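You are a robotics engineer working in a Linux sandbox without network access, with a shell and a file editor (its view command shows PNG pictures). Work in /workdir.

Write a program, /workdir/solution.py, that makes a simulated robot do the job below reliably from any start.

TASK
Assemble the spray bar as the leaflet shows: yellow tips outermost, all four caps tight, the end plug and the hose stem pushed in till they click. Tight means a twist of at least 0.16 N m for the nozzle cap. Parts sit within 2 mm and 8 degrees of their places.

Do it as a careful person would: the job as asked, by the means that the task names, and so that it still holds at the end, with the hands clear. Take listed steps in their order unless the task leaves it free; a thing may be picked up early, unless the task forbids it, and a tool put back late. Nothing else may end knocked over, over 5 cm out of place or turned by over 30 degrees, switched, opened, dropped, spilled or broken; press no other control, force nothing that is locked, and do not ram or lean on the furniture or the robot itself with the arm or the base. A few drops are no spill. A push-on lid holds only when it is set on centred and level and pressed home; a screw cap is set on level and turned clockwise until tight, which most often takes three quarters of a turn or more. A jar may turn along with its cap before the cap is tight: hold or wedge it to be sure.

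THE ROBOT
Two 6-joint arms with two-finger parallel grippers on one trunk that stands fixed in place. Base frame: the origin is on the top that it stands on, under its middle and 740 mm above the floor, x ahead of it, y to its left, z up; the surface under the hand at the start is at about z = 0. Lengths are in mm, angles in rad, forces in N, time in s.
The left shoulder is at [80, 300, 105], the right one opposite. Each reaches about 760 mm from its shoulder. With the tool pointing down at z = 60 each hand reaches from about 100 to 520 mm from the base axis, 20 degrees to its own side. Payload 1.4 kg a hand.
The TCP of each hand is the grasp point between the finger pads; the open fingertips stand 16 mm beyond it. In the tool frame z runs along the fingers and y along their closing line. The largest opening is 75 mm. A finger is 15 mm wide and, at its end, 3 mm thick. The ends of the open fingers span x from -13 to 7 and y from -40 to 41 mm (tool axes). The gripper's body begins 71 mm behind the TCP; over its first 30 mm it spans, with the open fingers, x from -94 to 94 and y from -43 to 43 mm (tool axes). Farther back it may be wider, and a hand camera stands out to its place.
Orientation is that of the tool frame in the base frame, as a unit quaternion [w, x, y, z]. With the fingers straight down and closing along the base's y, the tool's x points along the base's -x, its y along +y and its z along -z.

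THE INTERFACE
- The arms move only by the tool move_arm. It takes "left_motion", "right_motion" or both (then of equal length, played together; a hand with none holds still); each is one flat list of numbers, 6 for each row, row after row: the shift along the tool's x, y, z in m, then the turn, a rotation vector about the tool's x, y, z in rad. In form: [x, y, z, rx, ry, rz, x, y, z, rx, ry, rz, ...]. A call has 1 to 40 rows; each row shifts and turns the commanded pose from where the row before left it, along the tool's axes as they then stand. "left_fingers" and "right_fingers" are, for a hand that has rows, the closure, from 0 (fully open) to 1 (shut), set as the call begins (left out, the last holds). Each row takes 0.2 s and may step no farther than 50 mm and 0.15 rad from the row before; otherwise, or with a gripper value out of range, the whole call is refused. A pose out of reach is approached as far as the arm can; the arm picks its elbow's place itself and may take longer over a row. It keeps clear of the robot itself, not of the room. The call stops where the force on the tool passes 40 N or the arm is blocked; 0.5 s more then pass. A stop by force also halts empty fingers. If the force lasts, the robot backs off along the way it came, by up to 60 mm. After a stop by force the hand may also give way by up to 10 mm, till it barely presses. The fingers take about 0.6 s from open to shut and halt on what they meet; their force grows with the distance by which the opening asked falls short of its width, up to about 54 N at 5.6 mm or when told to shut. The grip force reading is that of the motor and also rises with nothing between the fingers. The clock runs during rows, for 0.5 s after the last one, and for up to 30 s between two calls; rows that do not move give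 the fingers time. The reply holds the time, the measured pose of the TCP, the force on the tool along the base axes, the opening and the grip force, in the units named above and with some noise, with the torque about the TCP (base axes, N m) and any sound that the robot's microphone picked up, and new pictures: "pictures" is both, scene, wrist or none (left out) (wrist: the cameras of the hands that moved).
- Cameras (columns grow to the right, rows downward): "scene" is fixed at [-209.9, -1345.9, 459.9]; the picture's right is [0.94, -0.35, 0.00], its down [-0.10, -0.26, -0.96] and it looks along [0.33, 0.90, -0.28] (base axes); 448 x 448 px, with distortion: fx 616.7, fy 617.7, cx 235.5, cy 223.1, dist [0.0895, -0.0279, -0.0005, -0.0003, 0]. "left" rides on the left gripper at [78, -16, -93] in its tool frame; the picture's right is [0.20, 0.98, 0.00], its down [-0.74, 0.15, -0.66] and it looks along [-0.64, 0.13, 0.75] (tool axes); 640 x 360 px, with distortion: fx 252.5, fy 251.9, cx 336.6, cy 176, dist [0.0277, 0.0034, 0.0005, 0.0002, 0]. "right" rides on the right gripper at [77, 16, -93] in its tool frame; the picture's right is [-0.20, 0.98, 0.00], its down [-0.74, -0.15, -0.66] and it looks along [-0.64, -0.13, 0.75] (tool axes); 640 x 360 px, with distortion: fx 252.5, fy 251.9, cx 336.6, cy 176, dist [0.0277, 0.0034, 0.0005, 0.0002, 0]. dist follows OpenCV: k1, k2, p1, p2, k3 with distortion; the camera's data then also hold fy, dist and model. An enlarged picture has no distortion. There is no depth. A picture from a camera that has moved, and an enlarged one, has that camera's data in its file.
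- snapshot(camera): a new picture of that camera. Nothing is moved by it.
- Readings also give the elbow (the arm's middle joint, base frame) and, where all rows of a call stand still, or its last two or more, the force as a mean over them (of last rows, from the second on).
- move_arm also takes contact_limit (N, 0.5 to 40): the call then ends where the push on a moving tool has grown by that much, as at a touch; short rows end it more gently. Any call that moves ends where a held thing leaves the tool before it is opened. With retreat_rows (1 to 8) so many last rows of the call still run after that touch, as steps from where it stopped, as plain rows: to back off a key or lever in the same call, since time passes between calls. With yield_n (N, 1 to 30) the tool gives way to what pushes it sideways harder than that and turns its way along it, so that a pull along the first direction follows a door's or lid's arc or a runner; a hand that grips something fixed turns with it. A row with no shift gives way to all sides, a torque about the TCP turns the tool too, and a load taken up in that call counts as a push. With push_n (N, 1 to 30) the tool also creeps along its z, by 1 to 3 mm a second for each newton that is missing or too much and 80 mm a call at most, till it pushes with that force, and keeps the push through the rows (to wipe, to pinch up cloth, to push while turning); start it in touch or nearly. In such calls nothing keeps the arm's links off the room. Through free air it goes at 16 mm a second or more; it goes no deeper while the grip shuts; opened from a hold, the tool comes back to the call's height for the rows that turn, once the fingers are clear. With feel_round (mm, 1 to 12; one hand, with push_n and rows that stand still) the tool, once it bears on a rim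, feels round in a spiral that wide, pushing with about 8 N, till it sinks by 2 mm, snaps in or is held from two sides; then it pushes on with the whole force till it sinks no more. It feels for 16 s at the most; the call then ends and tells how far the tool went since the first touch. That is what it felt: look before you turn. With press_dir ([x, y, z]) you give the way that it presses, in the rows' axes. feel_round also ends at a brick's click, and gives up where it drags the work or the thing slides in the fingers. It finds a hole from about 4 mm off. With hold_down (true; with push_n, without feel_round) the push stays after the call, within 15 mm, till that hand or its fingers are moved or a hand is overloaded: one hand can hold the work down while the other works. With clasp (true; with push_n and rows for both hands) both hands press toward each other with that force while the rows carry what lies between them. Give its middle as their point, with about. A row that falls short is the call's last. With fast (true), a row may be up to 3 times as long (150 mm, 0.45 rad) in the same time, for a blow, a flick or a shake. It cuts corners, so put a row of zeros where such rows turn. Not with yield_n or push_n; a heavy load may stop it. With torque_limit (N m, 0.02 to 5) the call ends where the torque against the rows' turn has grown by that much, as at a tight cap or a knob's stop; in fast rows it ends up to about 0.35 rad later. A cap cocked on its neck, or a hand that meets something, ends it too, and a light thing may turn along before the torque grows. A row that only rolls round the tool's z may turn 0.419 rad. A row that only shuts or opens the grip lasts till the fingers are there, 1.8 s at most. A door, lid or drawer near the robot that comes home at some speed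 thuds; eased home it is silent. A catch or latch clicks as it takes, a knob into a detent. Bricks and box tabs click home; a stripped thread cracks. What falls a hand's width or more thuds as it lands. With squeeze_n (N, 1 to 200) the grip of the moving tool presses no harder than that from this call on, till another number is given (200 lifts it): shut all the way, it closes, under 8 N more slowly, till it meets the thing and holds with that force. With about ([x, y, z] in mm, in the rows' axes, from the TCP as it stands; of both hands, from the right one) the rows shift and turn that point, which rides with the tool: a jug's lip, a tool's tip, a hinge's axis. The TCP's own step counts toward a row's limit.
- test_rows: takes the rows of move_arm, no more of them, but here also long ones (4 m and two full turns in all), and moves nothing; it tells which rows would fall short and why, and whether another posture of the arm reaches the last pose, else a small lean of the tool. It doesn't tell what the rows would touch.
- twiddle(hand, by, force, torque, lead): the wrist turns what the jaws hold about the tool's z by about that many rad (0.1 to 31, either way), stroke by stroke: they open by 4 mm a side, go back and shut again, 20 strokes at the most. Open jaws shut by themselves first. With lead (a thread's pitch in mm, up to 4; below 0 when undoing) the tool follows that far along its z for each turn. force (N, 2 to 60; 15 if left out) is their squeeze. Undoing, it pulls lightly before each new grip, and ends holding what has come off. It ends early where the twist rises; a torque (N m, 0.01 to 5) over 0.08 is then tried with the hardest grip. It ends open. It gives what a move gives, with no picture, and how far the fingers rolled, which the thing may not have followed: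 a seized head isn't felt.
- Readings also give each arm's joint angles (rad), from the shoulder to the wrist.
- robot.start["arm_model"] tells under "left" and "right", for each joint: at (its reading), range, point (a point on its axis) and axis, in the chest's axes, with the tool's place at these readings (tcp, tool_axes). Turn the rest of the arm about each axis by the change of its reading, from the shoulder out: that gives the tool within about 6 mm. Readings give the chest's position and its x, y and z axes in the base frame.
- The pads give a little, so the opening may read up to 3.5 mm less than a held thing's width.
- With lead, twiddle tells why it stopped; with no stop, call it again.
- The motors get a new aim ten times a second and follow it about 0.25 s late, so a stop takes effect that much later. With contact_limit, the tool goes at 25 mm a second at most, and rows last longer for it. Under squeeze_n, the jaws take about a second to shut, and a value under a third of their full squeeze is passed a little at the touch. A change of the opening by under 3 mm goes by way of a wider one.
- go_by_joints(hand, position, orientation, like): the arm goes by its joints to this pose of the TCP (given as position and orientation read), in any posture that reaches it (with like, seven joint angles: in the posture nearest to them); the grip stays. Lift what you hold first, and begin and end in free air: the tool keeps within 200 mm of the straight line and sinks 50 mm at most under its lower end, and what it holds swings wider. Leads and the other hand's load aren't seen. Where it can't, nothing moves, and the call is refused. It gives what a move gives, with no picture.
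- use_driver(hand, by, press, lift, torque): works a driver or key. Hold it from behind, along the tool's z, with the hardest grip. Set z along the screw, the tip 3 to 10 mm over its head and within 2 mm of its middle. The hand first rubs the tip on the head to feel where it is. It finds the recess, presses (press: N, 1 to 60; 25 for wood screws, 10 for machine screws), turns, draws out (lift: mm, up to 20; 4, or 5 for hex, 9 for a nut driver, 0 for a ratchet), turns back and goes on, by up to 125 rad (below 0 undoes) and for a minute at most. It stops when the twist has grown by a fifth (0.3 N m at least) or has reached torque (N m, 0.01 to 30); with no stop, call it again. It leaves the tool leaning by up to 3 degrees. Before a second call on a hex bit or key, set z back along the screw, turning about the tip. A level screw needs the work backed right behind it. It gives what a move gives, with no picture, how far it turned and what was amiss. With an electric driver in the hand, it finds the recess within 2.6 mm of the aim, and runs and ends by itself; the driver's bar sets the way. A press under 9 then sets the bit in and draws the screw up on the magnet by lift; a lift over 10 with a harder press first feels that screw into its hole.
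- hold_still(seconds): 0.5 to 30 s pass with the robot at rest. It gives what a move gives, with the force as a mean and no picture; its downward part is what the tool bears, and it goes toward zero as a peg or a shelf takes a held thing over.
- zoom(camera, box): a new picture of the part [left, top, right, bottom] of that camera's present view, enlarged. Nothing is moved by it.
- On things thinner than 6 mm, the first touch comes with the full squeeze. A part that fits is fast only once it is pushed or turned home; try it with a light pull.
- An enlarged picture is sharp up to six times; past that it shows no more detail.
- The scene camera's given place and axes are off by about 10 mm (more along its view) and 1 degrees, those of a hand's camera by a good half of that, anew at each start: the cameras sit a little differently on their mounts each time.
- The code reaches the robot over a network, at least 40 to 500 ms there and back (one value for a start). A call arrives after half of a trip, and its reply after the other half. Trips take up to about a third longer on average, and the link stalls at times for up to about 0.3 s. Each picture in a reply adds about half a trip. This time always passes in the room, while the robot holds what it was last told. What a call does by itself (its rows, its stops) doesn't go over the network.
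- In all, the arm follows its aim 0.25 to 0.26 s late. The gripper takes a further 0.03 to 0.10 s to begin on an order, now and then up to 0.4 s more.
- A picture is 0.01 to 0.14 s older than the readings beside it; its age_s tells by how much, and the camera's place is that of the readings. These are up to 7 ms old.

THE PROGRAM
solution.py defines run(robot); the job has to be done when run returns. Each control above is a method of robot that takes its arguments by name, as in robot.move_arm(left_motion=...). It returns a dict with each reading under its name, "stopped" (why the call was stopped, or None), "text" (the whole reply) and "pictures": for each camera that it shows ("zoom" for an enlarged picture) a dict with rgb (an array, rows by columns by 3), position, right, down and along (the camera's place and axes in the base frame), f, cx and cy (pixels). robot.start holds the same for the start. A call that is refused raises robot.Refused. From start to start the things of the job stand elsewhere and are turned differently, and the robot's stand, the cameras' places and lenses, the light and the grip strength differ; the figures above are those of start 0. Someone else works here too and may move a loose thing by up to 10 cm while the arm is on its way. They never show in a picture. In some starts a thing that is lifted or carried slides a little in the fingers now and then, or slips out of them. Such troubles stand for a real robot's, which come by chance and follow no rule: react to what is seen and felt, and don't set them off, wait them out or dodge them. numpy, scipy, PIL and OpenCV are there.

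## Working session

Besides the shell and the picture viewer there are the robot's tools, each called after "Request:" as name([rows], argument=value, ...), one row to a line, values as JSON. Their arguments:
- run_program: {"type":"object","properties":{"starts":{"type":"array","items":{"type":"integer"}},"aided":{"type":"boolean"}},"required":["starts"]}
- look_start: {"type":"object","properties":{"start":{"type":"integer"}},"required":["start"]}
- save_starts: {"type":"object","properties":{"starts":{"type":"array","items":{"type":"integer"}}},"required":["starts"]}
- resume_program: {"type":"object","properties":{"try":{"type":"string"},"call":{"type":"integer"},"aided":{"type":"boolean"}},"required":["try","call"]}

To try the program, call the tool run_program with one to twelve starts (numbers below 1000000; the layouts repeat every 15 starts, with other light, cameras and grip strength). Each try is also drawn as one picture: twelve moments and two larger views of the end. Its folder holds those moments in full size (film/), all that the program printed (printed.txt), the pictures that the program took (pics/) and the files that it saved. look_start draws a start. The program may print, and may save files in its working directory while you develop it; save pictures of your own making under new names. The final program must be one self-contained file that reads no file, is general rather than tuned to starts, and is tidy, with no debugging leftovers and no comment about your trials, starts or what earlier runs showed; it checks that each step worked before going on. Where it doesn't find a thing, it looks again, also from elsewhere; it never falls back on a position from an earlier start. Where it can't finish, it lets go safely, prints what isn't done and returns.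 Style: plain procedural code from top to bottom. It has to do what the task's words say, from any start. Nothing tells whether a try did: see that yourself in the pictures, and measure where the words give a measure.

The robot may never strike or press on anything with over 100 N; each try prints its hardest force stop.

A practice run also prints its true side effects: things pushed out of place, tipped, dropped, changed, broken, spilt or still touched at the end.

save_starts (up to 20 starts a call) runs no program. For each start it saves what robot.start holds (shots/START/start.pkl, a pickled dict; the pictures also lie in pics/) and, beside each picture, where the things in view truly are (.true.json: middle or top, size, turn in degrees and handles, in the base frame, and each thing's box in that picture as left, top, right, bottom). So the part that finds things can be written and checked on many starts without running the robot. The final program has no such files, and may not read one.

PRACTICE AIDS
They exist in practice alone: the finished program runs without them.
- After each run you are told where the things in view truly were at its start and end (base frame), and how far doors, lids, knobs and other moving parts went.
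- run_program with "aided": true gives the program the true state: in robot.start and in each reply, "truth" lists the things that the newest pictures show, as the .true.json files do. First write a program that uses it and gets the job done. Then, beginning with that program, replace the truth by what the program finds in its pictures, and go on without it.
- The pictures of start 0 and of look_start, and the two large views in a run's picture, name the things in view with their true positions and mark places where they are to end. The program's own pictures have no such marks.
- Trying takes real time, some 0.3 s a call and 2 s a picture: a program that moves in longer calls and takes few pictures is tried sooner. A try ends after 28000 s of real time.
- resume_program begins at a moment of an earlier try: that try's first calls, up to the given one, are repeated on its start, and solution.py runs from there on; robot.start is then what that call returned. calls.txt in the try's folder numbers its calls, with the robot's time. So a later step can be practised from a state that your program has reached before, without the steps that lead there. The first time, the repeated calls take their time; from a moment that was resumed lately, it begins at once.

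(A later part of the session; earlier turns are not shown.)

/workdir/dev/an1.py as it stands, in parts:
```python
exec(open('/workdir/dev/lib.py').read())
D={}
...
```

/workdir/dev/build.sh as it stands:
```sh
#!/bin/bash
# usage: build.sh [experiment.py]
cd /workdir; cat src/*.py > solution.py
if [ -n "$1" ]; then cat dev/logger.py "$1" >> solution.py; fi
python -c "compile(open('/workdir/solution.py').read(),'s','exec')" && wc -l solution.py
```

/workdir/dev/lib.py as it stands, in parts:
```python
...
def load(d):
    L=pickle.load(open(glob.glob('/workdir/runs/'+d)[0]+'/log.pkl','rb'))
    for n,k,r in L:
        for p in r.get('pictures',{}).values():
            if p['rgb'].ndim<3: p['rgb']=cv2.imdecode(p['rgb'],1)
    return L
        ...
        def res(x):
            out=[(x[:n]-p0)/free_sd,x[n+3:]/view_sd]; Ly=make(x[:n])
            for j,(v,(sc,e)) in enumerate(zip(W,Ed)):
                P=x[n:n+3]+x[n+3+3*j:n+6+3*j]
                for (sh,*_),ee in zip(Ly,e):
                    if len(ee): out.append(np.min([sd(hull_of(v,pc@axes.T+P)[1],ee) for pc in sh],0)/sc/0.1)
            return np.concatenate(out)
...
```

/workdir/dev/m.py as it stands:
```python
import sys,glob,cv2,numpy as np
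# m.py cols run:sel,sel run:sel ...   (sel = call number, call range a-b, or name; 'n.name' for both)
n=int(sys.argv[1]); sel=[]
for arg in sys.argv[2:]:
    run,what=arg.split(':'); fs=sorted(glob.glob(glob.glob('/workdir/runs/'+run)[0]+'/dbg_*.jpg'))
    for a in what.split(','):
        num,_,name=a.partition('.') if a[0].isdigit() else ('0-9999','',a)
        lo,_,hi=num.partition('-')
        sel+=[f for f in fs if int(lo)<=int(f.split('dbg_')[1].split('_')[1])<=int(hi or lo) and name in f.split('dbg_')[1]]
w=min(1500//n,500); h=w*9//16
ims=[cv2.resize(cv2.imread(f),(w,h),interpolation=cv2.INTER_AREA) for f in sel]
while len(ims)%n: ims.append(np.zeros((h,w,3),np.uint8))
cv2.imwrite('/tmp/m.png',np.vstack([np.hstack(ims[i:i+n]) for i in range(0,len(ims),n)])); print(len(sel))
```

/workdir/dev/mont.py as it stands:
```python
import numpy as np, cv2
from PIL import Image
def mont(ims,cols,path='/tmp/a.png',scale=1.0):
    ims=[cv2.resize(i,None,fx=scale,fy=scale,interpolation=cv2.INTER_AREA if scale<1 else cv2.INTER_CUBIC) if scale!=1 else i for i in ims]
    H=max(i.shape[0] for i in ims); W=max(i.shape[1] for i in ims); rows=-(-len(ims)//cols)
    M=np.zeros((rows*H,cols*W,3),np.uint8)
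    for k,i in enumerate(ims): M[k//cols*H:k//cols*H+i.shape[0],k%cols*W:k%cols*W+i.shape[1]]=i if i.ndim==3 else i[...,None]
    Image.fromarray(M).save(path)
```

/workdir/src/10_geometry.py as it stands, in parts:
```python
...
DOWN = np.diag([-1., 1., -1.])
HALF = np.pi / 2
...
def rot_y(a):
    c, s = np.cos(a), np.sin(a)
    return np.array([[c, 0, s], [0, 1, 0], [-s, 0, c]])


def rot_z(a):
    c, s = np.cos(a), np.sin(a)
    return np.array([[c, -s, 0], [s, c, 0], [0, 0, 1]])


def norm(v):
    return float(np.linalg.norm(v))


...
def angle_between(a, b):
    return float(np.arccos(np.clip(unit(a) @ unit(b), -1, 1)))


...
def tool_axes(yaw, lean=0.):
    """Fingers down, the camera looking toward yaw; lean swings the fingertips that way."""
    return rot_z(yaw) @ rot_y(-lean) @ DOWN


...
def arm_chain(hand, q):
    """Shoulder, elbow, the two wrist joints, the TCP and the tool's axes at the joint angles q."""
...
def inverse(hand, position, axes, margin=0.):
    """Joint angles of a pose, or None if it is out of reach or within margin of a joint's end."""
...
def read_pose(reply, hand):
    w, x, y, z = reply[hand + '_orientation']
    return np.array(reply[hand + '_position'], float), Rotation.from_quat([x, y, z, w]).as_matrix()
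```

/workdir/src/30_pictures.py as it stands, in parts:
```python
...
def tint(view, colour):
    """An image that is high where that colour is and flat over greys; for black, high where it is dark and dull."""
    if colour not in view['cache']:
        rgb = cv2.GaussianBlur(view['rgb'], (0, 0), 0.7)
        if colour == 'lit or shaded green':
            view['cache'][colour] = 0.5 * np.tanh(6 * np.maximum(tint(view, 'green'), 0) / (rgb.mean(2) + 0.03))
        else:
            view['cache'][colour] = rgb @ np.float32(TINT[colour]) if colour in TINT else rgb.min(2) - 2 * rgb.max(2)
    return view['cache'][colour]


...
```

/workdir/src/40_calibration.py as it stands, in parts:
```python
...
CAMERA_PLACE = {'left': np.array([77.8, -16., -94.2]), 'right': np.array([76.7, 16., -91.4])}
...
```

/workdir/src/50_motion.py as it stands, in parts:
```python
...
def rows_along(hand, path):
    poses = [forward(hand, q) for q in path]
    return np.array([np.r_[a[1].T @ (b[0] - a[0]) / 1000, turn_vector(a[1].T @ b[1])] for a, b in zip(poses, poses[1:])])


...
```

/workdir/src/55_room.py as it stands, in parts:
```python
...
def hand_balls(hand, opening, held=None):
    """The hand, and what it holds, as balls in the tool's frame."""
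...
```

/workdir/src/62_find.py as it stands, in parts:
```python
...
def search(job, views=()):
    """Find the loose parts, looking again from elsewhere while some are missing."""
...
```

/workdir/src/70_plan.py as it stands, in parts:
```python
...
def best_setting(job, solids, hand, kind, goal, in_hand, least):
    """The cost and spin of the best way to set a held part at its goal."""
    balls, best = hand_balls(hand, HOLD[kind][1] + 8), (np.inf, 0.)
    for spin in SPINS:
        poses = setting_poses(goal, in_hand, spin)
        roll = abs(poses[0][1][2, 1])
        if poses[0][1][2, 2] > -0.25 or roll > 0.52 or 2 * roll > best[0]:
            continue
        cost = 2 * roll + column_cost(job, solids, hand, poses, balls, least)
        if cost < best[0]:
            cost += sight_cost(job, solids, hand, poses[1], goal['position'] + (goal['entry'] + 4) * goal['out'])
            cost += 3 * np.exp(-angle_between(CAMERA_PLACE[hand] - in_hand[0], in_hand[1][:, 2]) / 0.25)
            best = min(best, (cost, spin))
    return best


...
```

```bash
cd /workdir; sed -n '/^10[0-9] /p' runs/017_start2/notes.txt | cut -c1-150; python dev/m.py 4 017_start2:105-107.goal 017_start6:107-109.goal 017_start8:166.goal 017_start11:114-116.goal
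```

```text
101   at grip [ 0.2 -0.1 -0.2]
102   gripped 10.8 27.1 [-0.7 -0.  12.2]
105   held [ 0.5 -0.7 -0. ] [-0.3  0.1 -2.2] 1.0 29
105   goal [ 338.1 -274.7   77.4] 0.36 26
105   aside [ 0.5 -1.9  0. ] gap 19.5 askew 0.5
107   held [ 0.  -0.  -0.2] [-0.2 -0.4 -1.2] 1.0 29
107   goal [ 338.4 -273.9   76.2] 0.39 28
107 MISS
12
```

View /tmp/m.png

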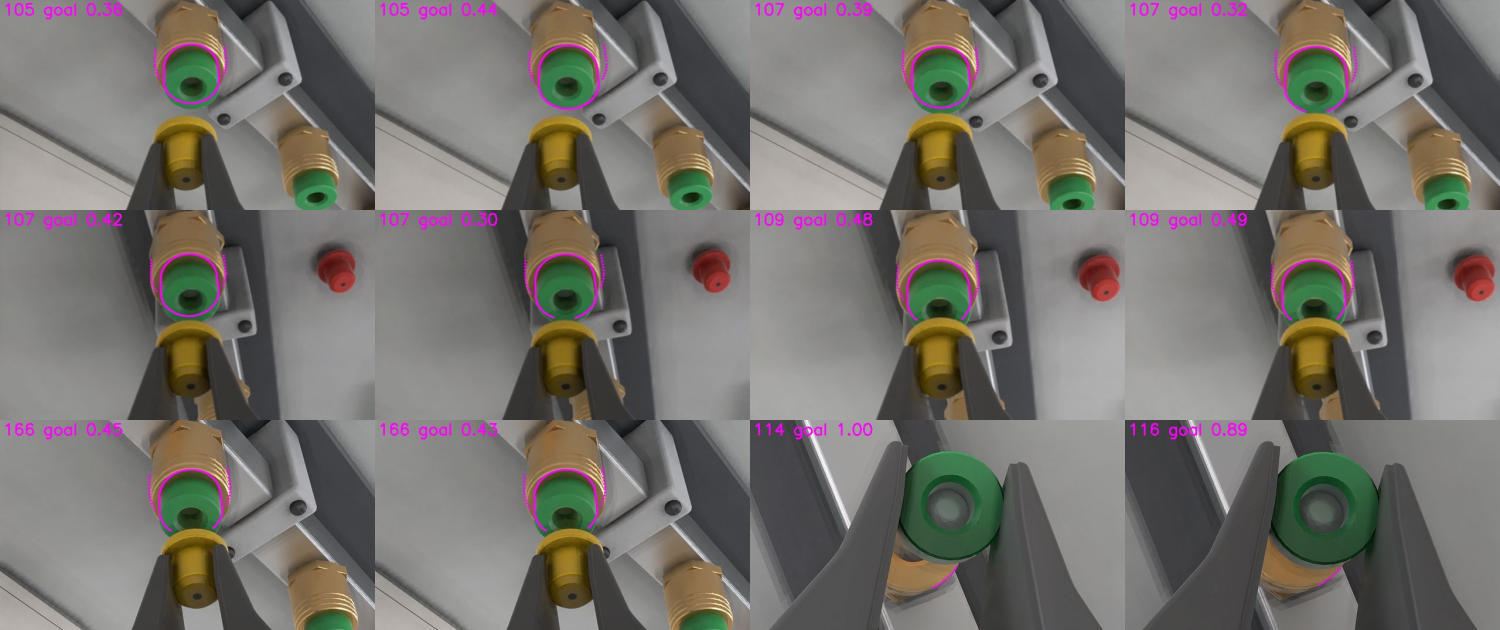

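```bash
cd /workdir; python - <<'E'
p='src/30_pictures.py'; s=open(p).read()
s=s.replace('''            view['cache'][colour] = 0.5 * np.tanh(6 * np.maximum(tint(view, 'green'), 0) / (rgb.mean(2) + 0.03))''','''            excess = np.maximum(rgb[..., 1] - rgb[..., ::2].max(2), 0)
            view['cache'][colour] = 0.5 * np.tanh(7 * excess / (rgb.mean(2) + 0.03))''')
open(p,'w').write(s)
p='src/70_plan.py'; s=open(p).read()
s=s.replace("cost += 3 * np.exp(-angle_between(CAMERA_PLACE[hand] - in_hand[0], in_hand[1][:, 2]) / 0.25)","cost += 10 * np.exp(-(angle_between(CAMERA_PLACE[hand] - in_hand[0], in_hand[1][:, 2]) / 0.33) ** 2)")
open(p,'w').write(s)
E
grep -h "PLAN\|MISS\|LOST\|examined" runs/017_start6/notes.txt | awk '$1>286' | sed 's/array(//g; s/  */ /g' | cut -c1-105 | head -50 | awk '/PLAN/{printf "\n%s %s %s %s %s %s %s %s %s %s %s %s %s %s",$1,$4,$5,$6,$7,$8,$9,$10,$11,$12,$13,$14,$15,$16} !/PLAN/{printf " | %s %s",$2,$3}'; echo; python - <<'E'
import pickle,re,collections
L=pickle.load(open('/workdir/runs/017_start6/log.pkl','rb'))
for i in (290,293,296): print([l for l in L[i][2]['text'].split('\n') if 'reach' in l], L[i][2]['left_position'], L[i][2]['left_joint angles'])
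E
grep -h "PLAN orange\|MISS\|LOST\|examined\|>>" runs/017_start11/notes.txt | awk '$1>400' | sed 's/array(//g; s/  */ /g' | cut -c1-150 | head -14; grep "^[0-9]* orange" runs/017_start11/notes.txt | cut -c1-150 | head -5
```

```text
289 [ 37.8 163.8 0. ] [0. 0. 1.] (2.9, 'left', 2.62, 0.15, 2, | examined ([
292 [ 35.8 165.2 2.5] [0. 0. 1.] (2.9, 'left', 0.0, 0.15, 2, [337.7, | examined ([ | MISS 
305 [ 34.1 164.6 0.4] [-0. -0. 1.] (3.0, 'left', 0.0, 0.15, 2, [337.7, | examined ([ | MISS 
317 [ 34. 164.7 0.5] [ 0. -0. 1.] (3.0, 'left', 0.0, 0.15, 2, | examined ([ | MISS 
329 [ 33.9 164.6 0.4] [-0. -0. 1.] (3.1, 'left', 0.0, 0.15, 2, [337.7, | examined ([ | MISS 
341 [ 33.9 164.7 0.5] [-0. -0. 1.] (3.1, 'left', 0.0, 0.15, 2, [337.7, | examined ([ | MISS 
353 [125.8 -42.2 0. ] [0. 0. 1.] (2.3, 'left', 0.52, 0.15, 2, [337.7, | examined ([105.8, | MISS  | LOST None
376 [317.8 151.8 0. ] [0. 0. 1.] None 3.4     | examined ([299.4, | MISS  | LOST None
399 [317.8 151.8 0. ] [0. 0. 1.] None 2.9     | examined ([320.1, | MISS  | LOST None
422 [317.8 -64.2 0. ] [0. 0. 1.] None 4.4     | examined ([307.7, | MISS  | LOST None
445 [125.8 -44.2 0. ] [0. 0. 1.] (2.5, 'left', 4.45, 0.15, 2, [337.7, | examined ([123.3,
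447 [123.3 -44.9 1.8] [ 0. -0. 1.] (2.7, 'right', 3.14, 0.3, 1, [337.8, | examined ([122.9,
508 [ 37.8 163.8 0. ] [0. 0. 1.] (3.0, 'left', 0.0, 0.15, 2, | examined ([
510 [ 35.6 163.2 1.1] [0. 0. 1.] (2.9, 'left', 0.0, 0.15, 2, [337.7, | examined ([ | MISS 
521 [ 36.2 163.4 0.9] [0. 0. 1.] (4.6, 'left', 5.76, 0.15, 2, [337.7, | examined ([ | MISS 
532 [ 35.5 162.9 0.7] [ 0. -0. 1.] (6.6, 'left', 2.62, 0.15, 2, | examined ([ | MISS 
545 [ 35.2 162.6 0.6] [ 0. -0. 1.] (6.6, 'left', 2.62, 0.15, 2, | examined ([
["left hand out of reach, approached as far as the arm can: row 34 (row 34: the arm would meet the robot's body; short by 4.0 mm and 0.017 rad)"] [39.7, 163.5, 78.6] [1.84, -0.583, 0.0, 2.402, 1.323, 1.417, -1.805]
["left hand out of reach, approached as far as the arm can: row 12 (row 12: the arm would meet the robot's body; short by 4.0 mm and 0.122 rad)"] [57.8, 198.6, 79.1] [1.78, -0.579, 0.0, 2.405, 1.319, 1.477, -0.904]
["left hand out of reach, approached as far as the arm can: row 1 (row 1: the arm would meet the robot's body; short by 2.0 mm and 0.052 rad)"] [57.9, 198.6, 79.1] [1.78, -0.579, 0.0, 2.405, 1.319, 1.477, -0.904]
421 >> ['stopped in row 7 (left hand): the torque grew by the amount asked; the commanded pose is now the measured one']
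427 examined ([337.1, 530.1, -1.2]), [0., 0., 1.]), 0.83) [('le cap', [347, 529, 11], 0)]
429 examined ([338.4, 530.2, -2.3]), [0., 0., 1.]), 0.9) [('le cap', [347, 529, 11], 0)]
460 >> ['stopped in row 26 (left hand): the torque grew by the amount asked; the commanded pose is now the measured one']
464 PLAN orange [433. 634.4 8.2] [1. 0. 0.] False 0.0
464 LOST None
485 PLAN orange [433.1 634.8 8.1] [1. 0. 0.] False 0.0
485 LOST None
505 PLAN orange [432.9 636.6 6.6] [1. 0. 0.] False 0.0
505 LOST None
525 PLAN orange [432.8 634.1 8.5] [1. 0. 0.] False 0.0
525 LOST None
545 PLAN orange [433.4 635.1 7.5] [1. 0. 0.] False 0.0
545 LOST None
20 orange 1 [(array([451., 637.,   5.]), 5)]
102 orange 1 [(array([449., 634.,   8.]), 5)]
485 orange 1 [(array([450., 635.,   8.]), 6)]
505 orange 1 [(array([449., 637.,   7.]), 5)]
525 orange 1 [(array([449., 634.,   8.]), 5)]
```

```bash
cd /workdir; cat > /tmp/e.py <<'E'

def run(robot):
    rng=np.random.default_rng(1); out=[]; hand='left'
    r=robot.start; p0,R0=read_pose(r,hand)
    n=0
    while n<900:
        p=np.array([rng.uniform(-60,230),rng.uniform(-60,520),rng.uniform(10,70)]); R=tool_axes(rng.uniform(-np.pi,np.pi),rng.choice([0.15,0.15,0.45,-0.2]))
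        q=inverse(hand,p,R,0.02)
        if q is None: continue
        if min(norm(p[:2])-50,norm(p[:2]-[60,300])-50)<0 or min(norm(p[:2]),norm(p[:2]-[60,300]))>190: continue
        q0=inverse(hand,p0,R0,-1); qa=inverse(hand,p+[0,0,110],R,-0.1)
        if qa is None: qa=q
        mid=np.r_[qa[0],0.2,1.35,1.45,HALF,qa[5]]
        path=list(np.linspace(q0,mid,7))+list(np.linspace(mid,qa,5))[1:]+[q]
        rows=rows_along(hand,path)
        try: t=robot.test_rows(left_motion=rows.ravel().tolist())['text']
        except robot.Refused as e: t='REFUSED '+str(e)
        out.append((p,R,q,t)); n+=1
        if n<7: print(p.round(),t[:400])
    pickle.dump(out,open('probe.pkl','wb'))
E
dev/build.sh /tmp/e.py; python dev/m.py 3 017_start6:355-356.examine,378.examine,447.examine 017_start3:41.examine,81.examine 017_start13:22.examine
```

```text
2047 solution.py
6
```

Request:
run_program(starts=[6], aided=true)

```text
start 6: the program ran to its end; ended at 340 s after 900 calls; force stops 0; side effects: none; picture: runs/018_start6/film.png
truly, at the start (base frame, mm): tip filter middle [419.0, -106.0, 15.0], turned 148.0 degrees; spray tip middle [204.0, -364.0, 11.0], turned 69.0 degrees; tip filter middle [150.0, 107.0, 15.0], turned 124.0 degrees; spray tip middle [406.0, 121.0, 11.0], turned -1.0 degrees; tip filter middle [460.0, 37.0, 15.0], turned -18.0 degrees; spray tip middle [277.0, -23.0, 11.0], turned -126.0 degrees; tip filter middle [111.0, 33.0, 15.0], turned 120.0 degrees; spray tip middle [128.0, -116.0, 11.0], turned -129.0 degrees; nozzle cap middle [418.0, 232.0, 11.0], turned -88.0 degrees; nozzle cap middle [37.0, 161.0, 11.0], turned -170.0 degrees; nozzle cap middle [126.0, -47.0, 11.0], turned -26.0 degrees; end plug middle [480.0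, 319.0, 10.0], turned -128.0 degrees; hose stem middle [449.0, -228.0, 10.0], turned 169.0 degrees; spray bar leaflet middle [595.0, 68.0, 133.0], turned -91.0 degrees; clogged screen middle [410.0, -640.0, 25.0], turned -90.0 degrees
truly, at the end (base frame, mm): tip filter middle [419.0, -106.0, 15.0], turned 148.0 degrees; spray tip middle [204.0, -364.0, 11.0], turned 69.0 degrees; tip filter middle [150.0, 107.0, 15.0], turned 124.0 degrees; spray tip middle [406.0, 121.0, 11.0], turned -1.0 degrees; tip filter middle [460.0, 37.0, 15.0], turned -18.0 degrees; spray tip middle [277.0, -23.0, 11.0], turned -126.0 degrees; tip filter middle [111.0, 33.0, 15.0], turned 120.0 degrees; spray tip middle [128.0, -116.0, 11.0], turned -129.0 degrees; nozzle cap middle [418.0, 232.0, 11.0], turned -88.0 degrees; nozzle cap middle [37.0, 161.0, 11.0], turned -170.0 degrees; nozzle cap middle [126.0, -47.0, 11.0], turned -26.0 degrees; end plug middle [480.0, 319.0, 10.0], turned -128.0 degrees; hose stem middle [449.0, -228.0, 10.0], turned 169.0 degrees; spray bar leaflet middle [595.0, 68.0, 133.0], turned -91.0 degrees; clogged screen middle [410.0, -640.0, 25.0], turned -90.0 degrees
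[ 63. 420.  35.] left hand would fall short: row 11 (row 11: the arm would meet the robot's body; short by 51.0 mm and 0.0 rad; no clear posture reaches the last pose from here)
[ 28. 203.  18.] left hand would fall short: row 10, 11 (row 10: the arm would meet the robot's body; short by 5.0 mm and 0.0 rad; no clear posture reaches the last pose from here)
[-1. 92. 55.] left hand would fall short: row 6, 7, 8, 9, 10, 11 (row 6: the arm would meet the robot's body; short by 61.0 mm and 0.157 rad; no clear posture reaches the last pose from here; it does with the tool turned by [-0.262, -0.052, 0.0] rad about the base axes)
[121. 390.  47.] left hand would fall short: row 10, 11 (row 10: the arm would meet the robot's body; short by 28.0 mm and 0.017 rad; no clear posture reaches the last pose from here)
[ 88. 236.  55.] left hand would fall short: row 10, 11 (row 10: the arm would meet the robot's body; short by 76.0 mm and 0.105 rad; no clear posture reaches the last pose from here)
[138. 397.  21.] left hand would fall short: row 11 (row 11: the arm would meet the robot's body; short by 46.0 mm and 0.0 rad; no clear posture reaches the last pose from here)
```

View /tmp/m.png

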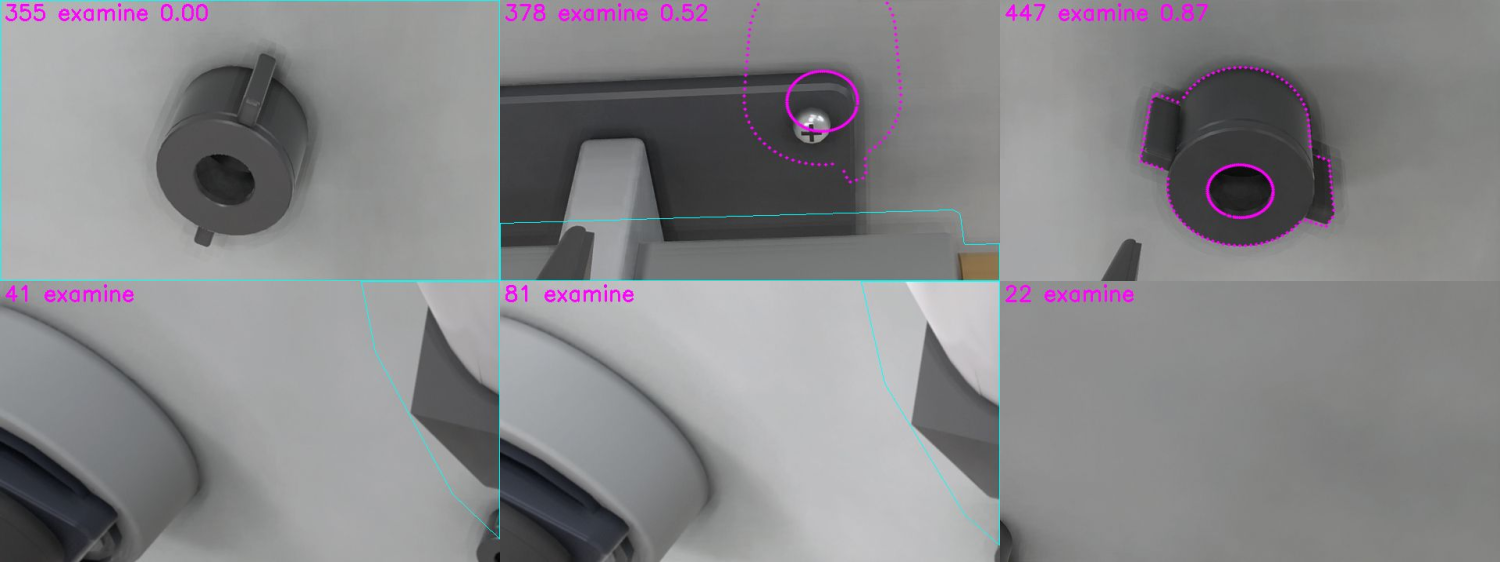

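```bash
cd /workdir; cat > /tmp/t.py <<'E'
exec(open('/workdir/dev/lib.py').read())
import re,collections
O=pickle.load(open('/workdir/runs/018_start6/probe.pkl','rb'))
c=collections.Counter(); D=[]
for p,R,q,t in O:
    ok='would fall short' not in t; last=bool(re.search(r'row [\d, ]*11 \(',t)); noclear='no clear posture' in t; body="robot's body" in t
    c[ok,last,noclear,body]+=1
    if ok or (last and noclear and body): D.append((p,R,q,ok))
print(c); print([t for p,R,q,t in O if 'short' not in t][:1]); print([t for p,R,q,t in O if 'short' in t and 'no clear' not in t][:3])
pickle.dump(D,open('/tmp/D.pkl','wb'))
import matplotlib; matplotlib.use('Agg'); import matplotlib.pyplot as plt
fig,ax=plt.subplots(1,3,figsize=(15,6))
for p,R,q,ok in D:
    col='g' if ok else 'r'
    ax[0].plot([p[1],p[1]+10*R[1,0]],[p[0],p[0]+10*R[0,0]],col,lw=.7); ax[0].plot(p[1],p[0],col+'.',ms=3)
    for k,c0 in ((1,np.array([60,300,p[2]])),(2,np.array([0,0,p[2]]))):
        if norm(p-c0)<190 and (k==1)==(norm(p[:2]-[60,300])<norm(p[:2])+20):
            l=(c0-p)@R; ax[k].plot(l[0],l[1],col+'.',ms=4)
for a in ax: a.set_aspect('equal'); a.grid()
plt.tight_layout(); plt.savefig('/tmp/a.png',dpi=90)
E
python /tmp/t.py
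```

```text
Counter({(False, True, True, True): 409, (True, False, False, False): 283, (False, True, True, False): 79, (False, False, False, False): 67, (False, True, False, True): 58, (False, False, True, False): 4})
['every row is in reach']
['left hand would fall short: row 9, 10 (row 9: joint 4 at its end (1 is at the shoulder); short by 10.0 mm and 0.052 rad; another posture of the arm reaches the last pose)', 'left hand would fall short: row 10 (row 10: joint 4 at its end (1 is at the shoulder); short by 23.0 mm and 0.052 rad; another posture of the arm reaches the last pose)', 'left hand would fall short: row 9, 10 (row 9: joint 4 at its end (1 is at the shoulder); short by 41.0 mm and 0.087 rad; another posture of the arm reaches the last pose)']Traceback (most recent call last):
  File "/tmp/t.py", line 11, in <module>
    import matplotlib; matplotlib.use('Agg'); import matplotlib.pyplot as plt
    ^^^^^^^^^^^^^^^^^
ModuleNotFoundError: No module named 'matplotlib'
```

```bash
cd /workdir; cat > /tmp/t.py <<'E'
exec(open('/workdir/dev/lib.py').read())
import re,collections
O=pickle.load(open('/workdir/runs/018_start6/probe.pkl','rb')); D=[]
for p,R,q,t in O:
    m=re.search(r'row ([\d, ]*) \(',t); rows=[int(x) for x in m.group(1).split(',')] if m else []
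    ok=11 not in rows and 'no clear' not in t or 'another posture' in t
    if ok or (11 in rows and 'no clear' in t): D.append((p,R,q,ok))
pickle.dump(D,open('/tmp/D.pkl','wb')); print(len(D),sum(d[3] for d in D))
im=np.full((500,1500,3),255,np.uint8)
for k in (1,2):
    cv2.line(im,(250+500*k,0),(250+500*k,500),(0,0,0)); cv2.line(im,(500*k,250),(500+500*k,250),(0,0,0)); cv2.circle(im,(250+500*k,250),125,(200,200,200))
for p,R,q,ok in D:
    col=(0,160,0) if ok else (0,0,255)
    cv2.circle(im,(int((p[1]+70)*.8),int((300-p[0])*.8)),2,col,-1)
    for k,c0 in ((1,np.array([60,300,p[2]])),(2,np.array([0,0,p[2]]))):
        if (k==1)==(norm(p[:2]-[60,300])<norm(p[:2])+20):
            l=(c0-p)@rot_z(np.arctan2(-R[0,1],R[1,1]))@DOWN; cv2.circle(im,(int(250+500*k+l[0]*1.25),int(250-l[1]*1.25)),3,col,-1)
cv2.imwrite('/tmp/a.png',im)
E
python /tmp/t.py
```

```text
896 408
```

View /tmp/a.png

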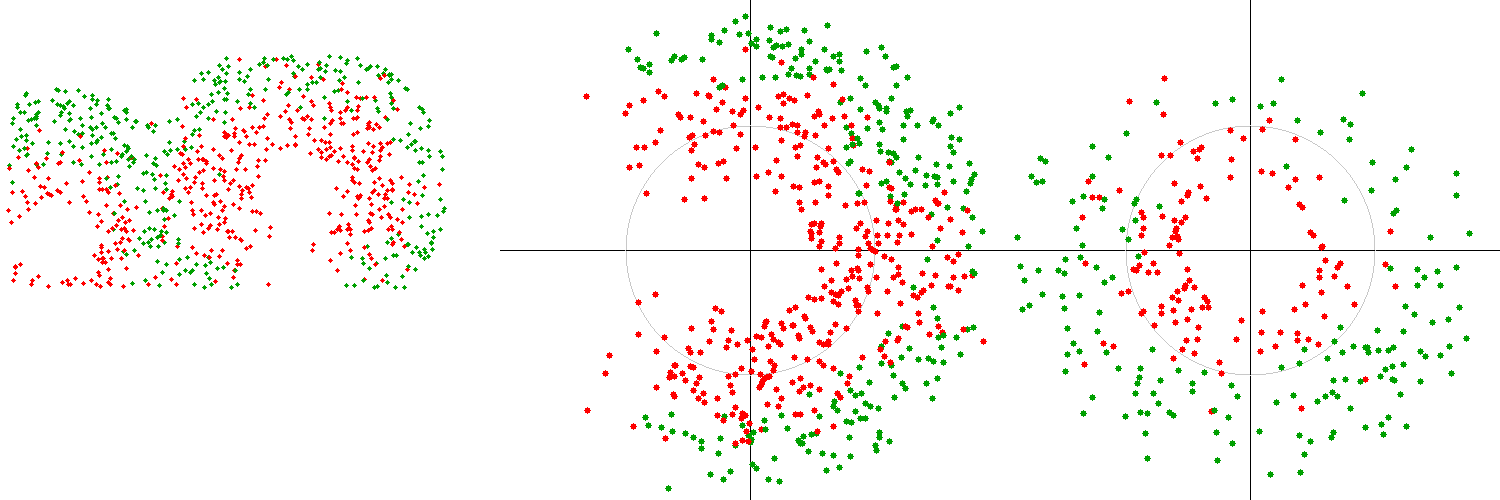

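```bash
cd /workdir; cat > /tmp/t.py <<'E'
exec(open('/workdir/dev/lib.py').read())
D=pickle.load(open('/tmp/D.pkl','rb')); hand='left'; ok=np.array([d[3] for d in D])
def allballs(q,kind):
    b=hand_balls(hand,75.)
    if kind==1: b=b[-14:]
    if kind==2: b=np.vstack([b[-14:],[(0,y,-80,24) for y in (-75,75)]])
    if kind==3: b=np.vstack([b[-14:],[(x,y,-80,24) for y in (-75,75) for x in (-60,)]])
    _,elbow,wrist,neck,p,R=arm_chain(hand,q); across=rot_z(q[0])@rot_y(q[1]+q[2]+q[3])[:,0]
    links=np.array([neck-70*across,neck,wrist,(2*wrist+elbow)/3,(wrist+2*elbow)/3])
    return np.vstack([np.c_[b[:,:3]@R.T+p,b[:,3]],np.c_[links,np.full(5,42.)]])
for kind in (0,1,2,3):
    B=np.array([allballs(d[2],kind) for d in D])
    def gap(c,h): 
        f=np.hypot(B[...,0]-c[0],B[...,1]-c[1]); return (np.hypot(f,np.maximum(B[...,2]-h,0))-B[...,3]).min(1)
    g2=gap((0,0),900); res=[]
    for cx in (50,60,70,80):
      for h in (60,80,100,120,140,170,200):
        g1=gap((cx,300),h)
        for r1 in range(30,100,4):
            for r2 in range(10,70,4):
                pred=(g1>r1)&(g2>r2); res.append((2*(pred&~ok).sum()+(~pred&ok).sum(),(pred&~ok).sum(),(~pred&ok).sum(),cx,h,r1,r2))
    print(kind,[tuple(int(x) for x in r) for r in sorted(res)[:3]])
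E
python /tmp/t.py
```

```text
0 [(115, 15, 85, 50, 60, 90, 26), (119, 24, 71, 50, 60, 86, 26), (120, 13, 94, 50, 60, 90, 30)]
1 [(137, 16, 105, 50, 80, 90, 26), (138, 13, 112, 50, 80, 90, 30), (139, 22, 95, 50, 100, 82, 26)]
2 [(128, 24, 80, 60, 120, 54, 26), (128, 27, 74, 60, 120, 54, 22), (129, 18, 93, 60, 120, 58, 26)]
3 [(143, 32, 79, 50, 120, 62, 26), (144, 38, 68, 50, 120, 62, 18), (145, 29, 87, 50, 120, 62, 30)]
```

```bash
cd /workdir; cat > /tmp/t.py <<'E'
exec(open('/workdir/dev/lib.py').read())
from scipy.optimize import minimize
D=pickle.load(open('/tmp/D.pkl','rb')); hand='left'; ok=np.array([d[3] for d in D])
P=np.array([d[0] for d in D]); R=np.array([d[1] for d in D]); Q=np.array([d[2] for d in D]); sw=Q[:,0]
def gap(x):
    balls=np.array([(x[0],x[1],x[2],x[3]),(x[0],-x[1],x[2],x[3]),(x[4],x[5],x[6],x[7]),(x[8],0,x[9],x[10]),(x[16],x[17],x[18],x[19]),(x[16],-x[17],x[18],x[19])])
    B=P[:,None]+np.einsum('nij,bj->nbi',R,balls[:,:3]); r=balls[:,3]
    c=np.c_[60+x[11]*np.cos(sw)+x[15],300+x[11]*np.sin(sw)]
    f=np.linalg.norm(B[...,:2]-c[:,None],axis=2); g1=np.hypot(f,np.maximum(B[...,2]-x[12],0))-r-x[13]
    g2=np.hypot(B[...,0],B[...,1])-r-x[14]
    return np.minimum(g1.min(1),g2.min(1))
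x0=np.array([-10,55,-80,30, 80,-16,-100,30, -44,-130,40, 0,110,55,28,0, 0,40,-10,12.])
for T in (8,4,2,1):
    o=minimize(lambda x:np.logaddexp(0,-np.where(ok,1,-1)*gap(x)/T).clip(0,4).sum()+1e-3*((x-x0)**2).sum(),x0 if T==8 else o.x,method='Powell',options=dict(maxiter=6))
    g=gap(o.x); print(T,((g>0)&~ok).sum(),((g<=0)&ok).sum(),o.x.round())
print(np.sort(g[~ok])[-15:],np.sort(g[ok])[:15])
E
python /tmp/t.py
```

```text
8 32 34 [ -44.   45. -103.   51.   76.  -18.  -95.   23.  -40.  -98.   65.    7.   98.   57.   19.   -7.   13.   51.    4.   21.]
4 36 32 [ -31.   41.  -95.   51.   83.  -18.  -97.   20.  -34. -106.   72.   10.   93.   56.   20.   -4.    5.   51.   27.   19.]
2 35 26 [ -32.   38. -100.   53.   87.  -18.  -90.   16.  -37. -116.   76.   10.   93.   55.   20.   -3.    5.   49.   35.   19.]
1 37 24 [ -33.   35.  -99.   54.   85.  -18.  -89.   16.  -36. -112.   75.   10.   92.   55.   21.   -3.    6.   54.   37.   17.]
[10.71 11.54 13.06 15.44 15.99 16.28 16.36 16.54 17.55 18.66 18.86 19.49 21.07 21.75 21.9 ] [-19.99 -17.43 -16.24 -11.72 -11.46  -8.99  -8.37  -7.33  -5.96  -4.93  -2.87  -2.66  -2.38  -1.95  -1.93]
```

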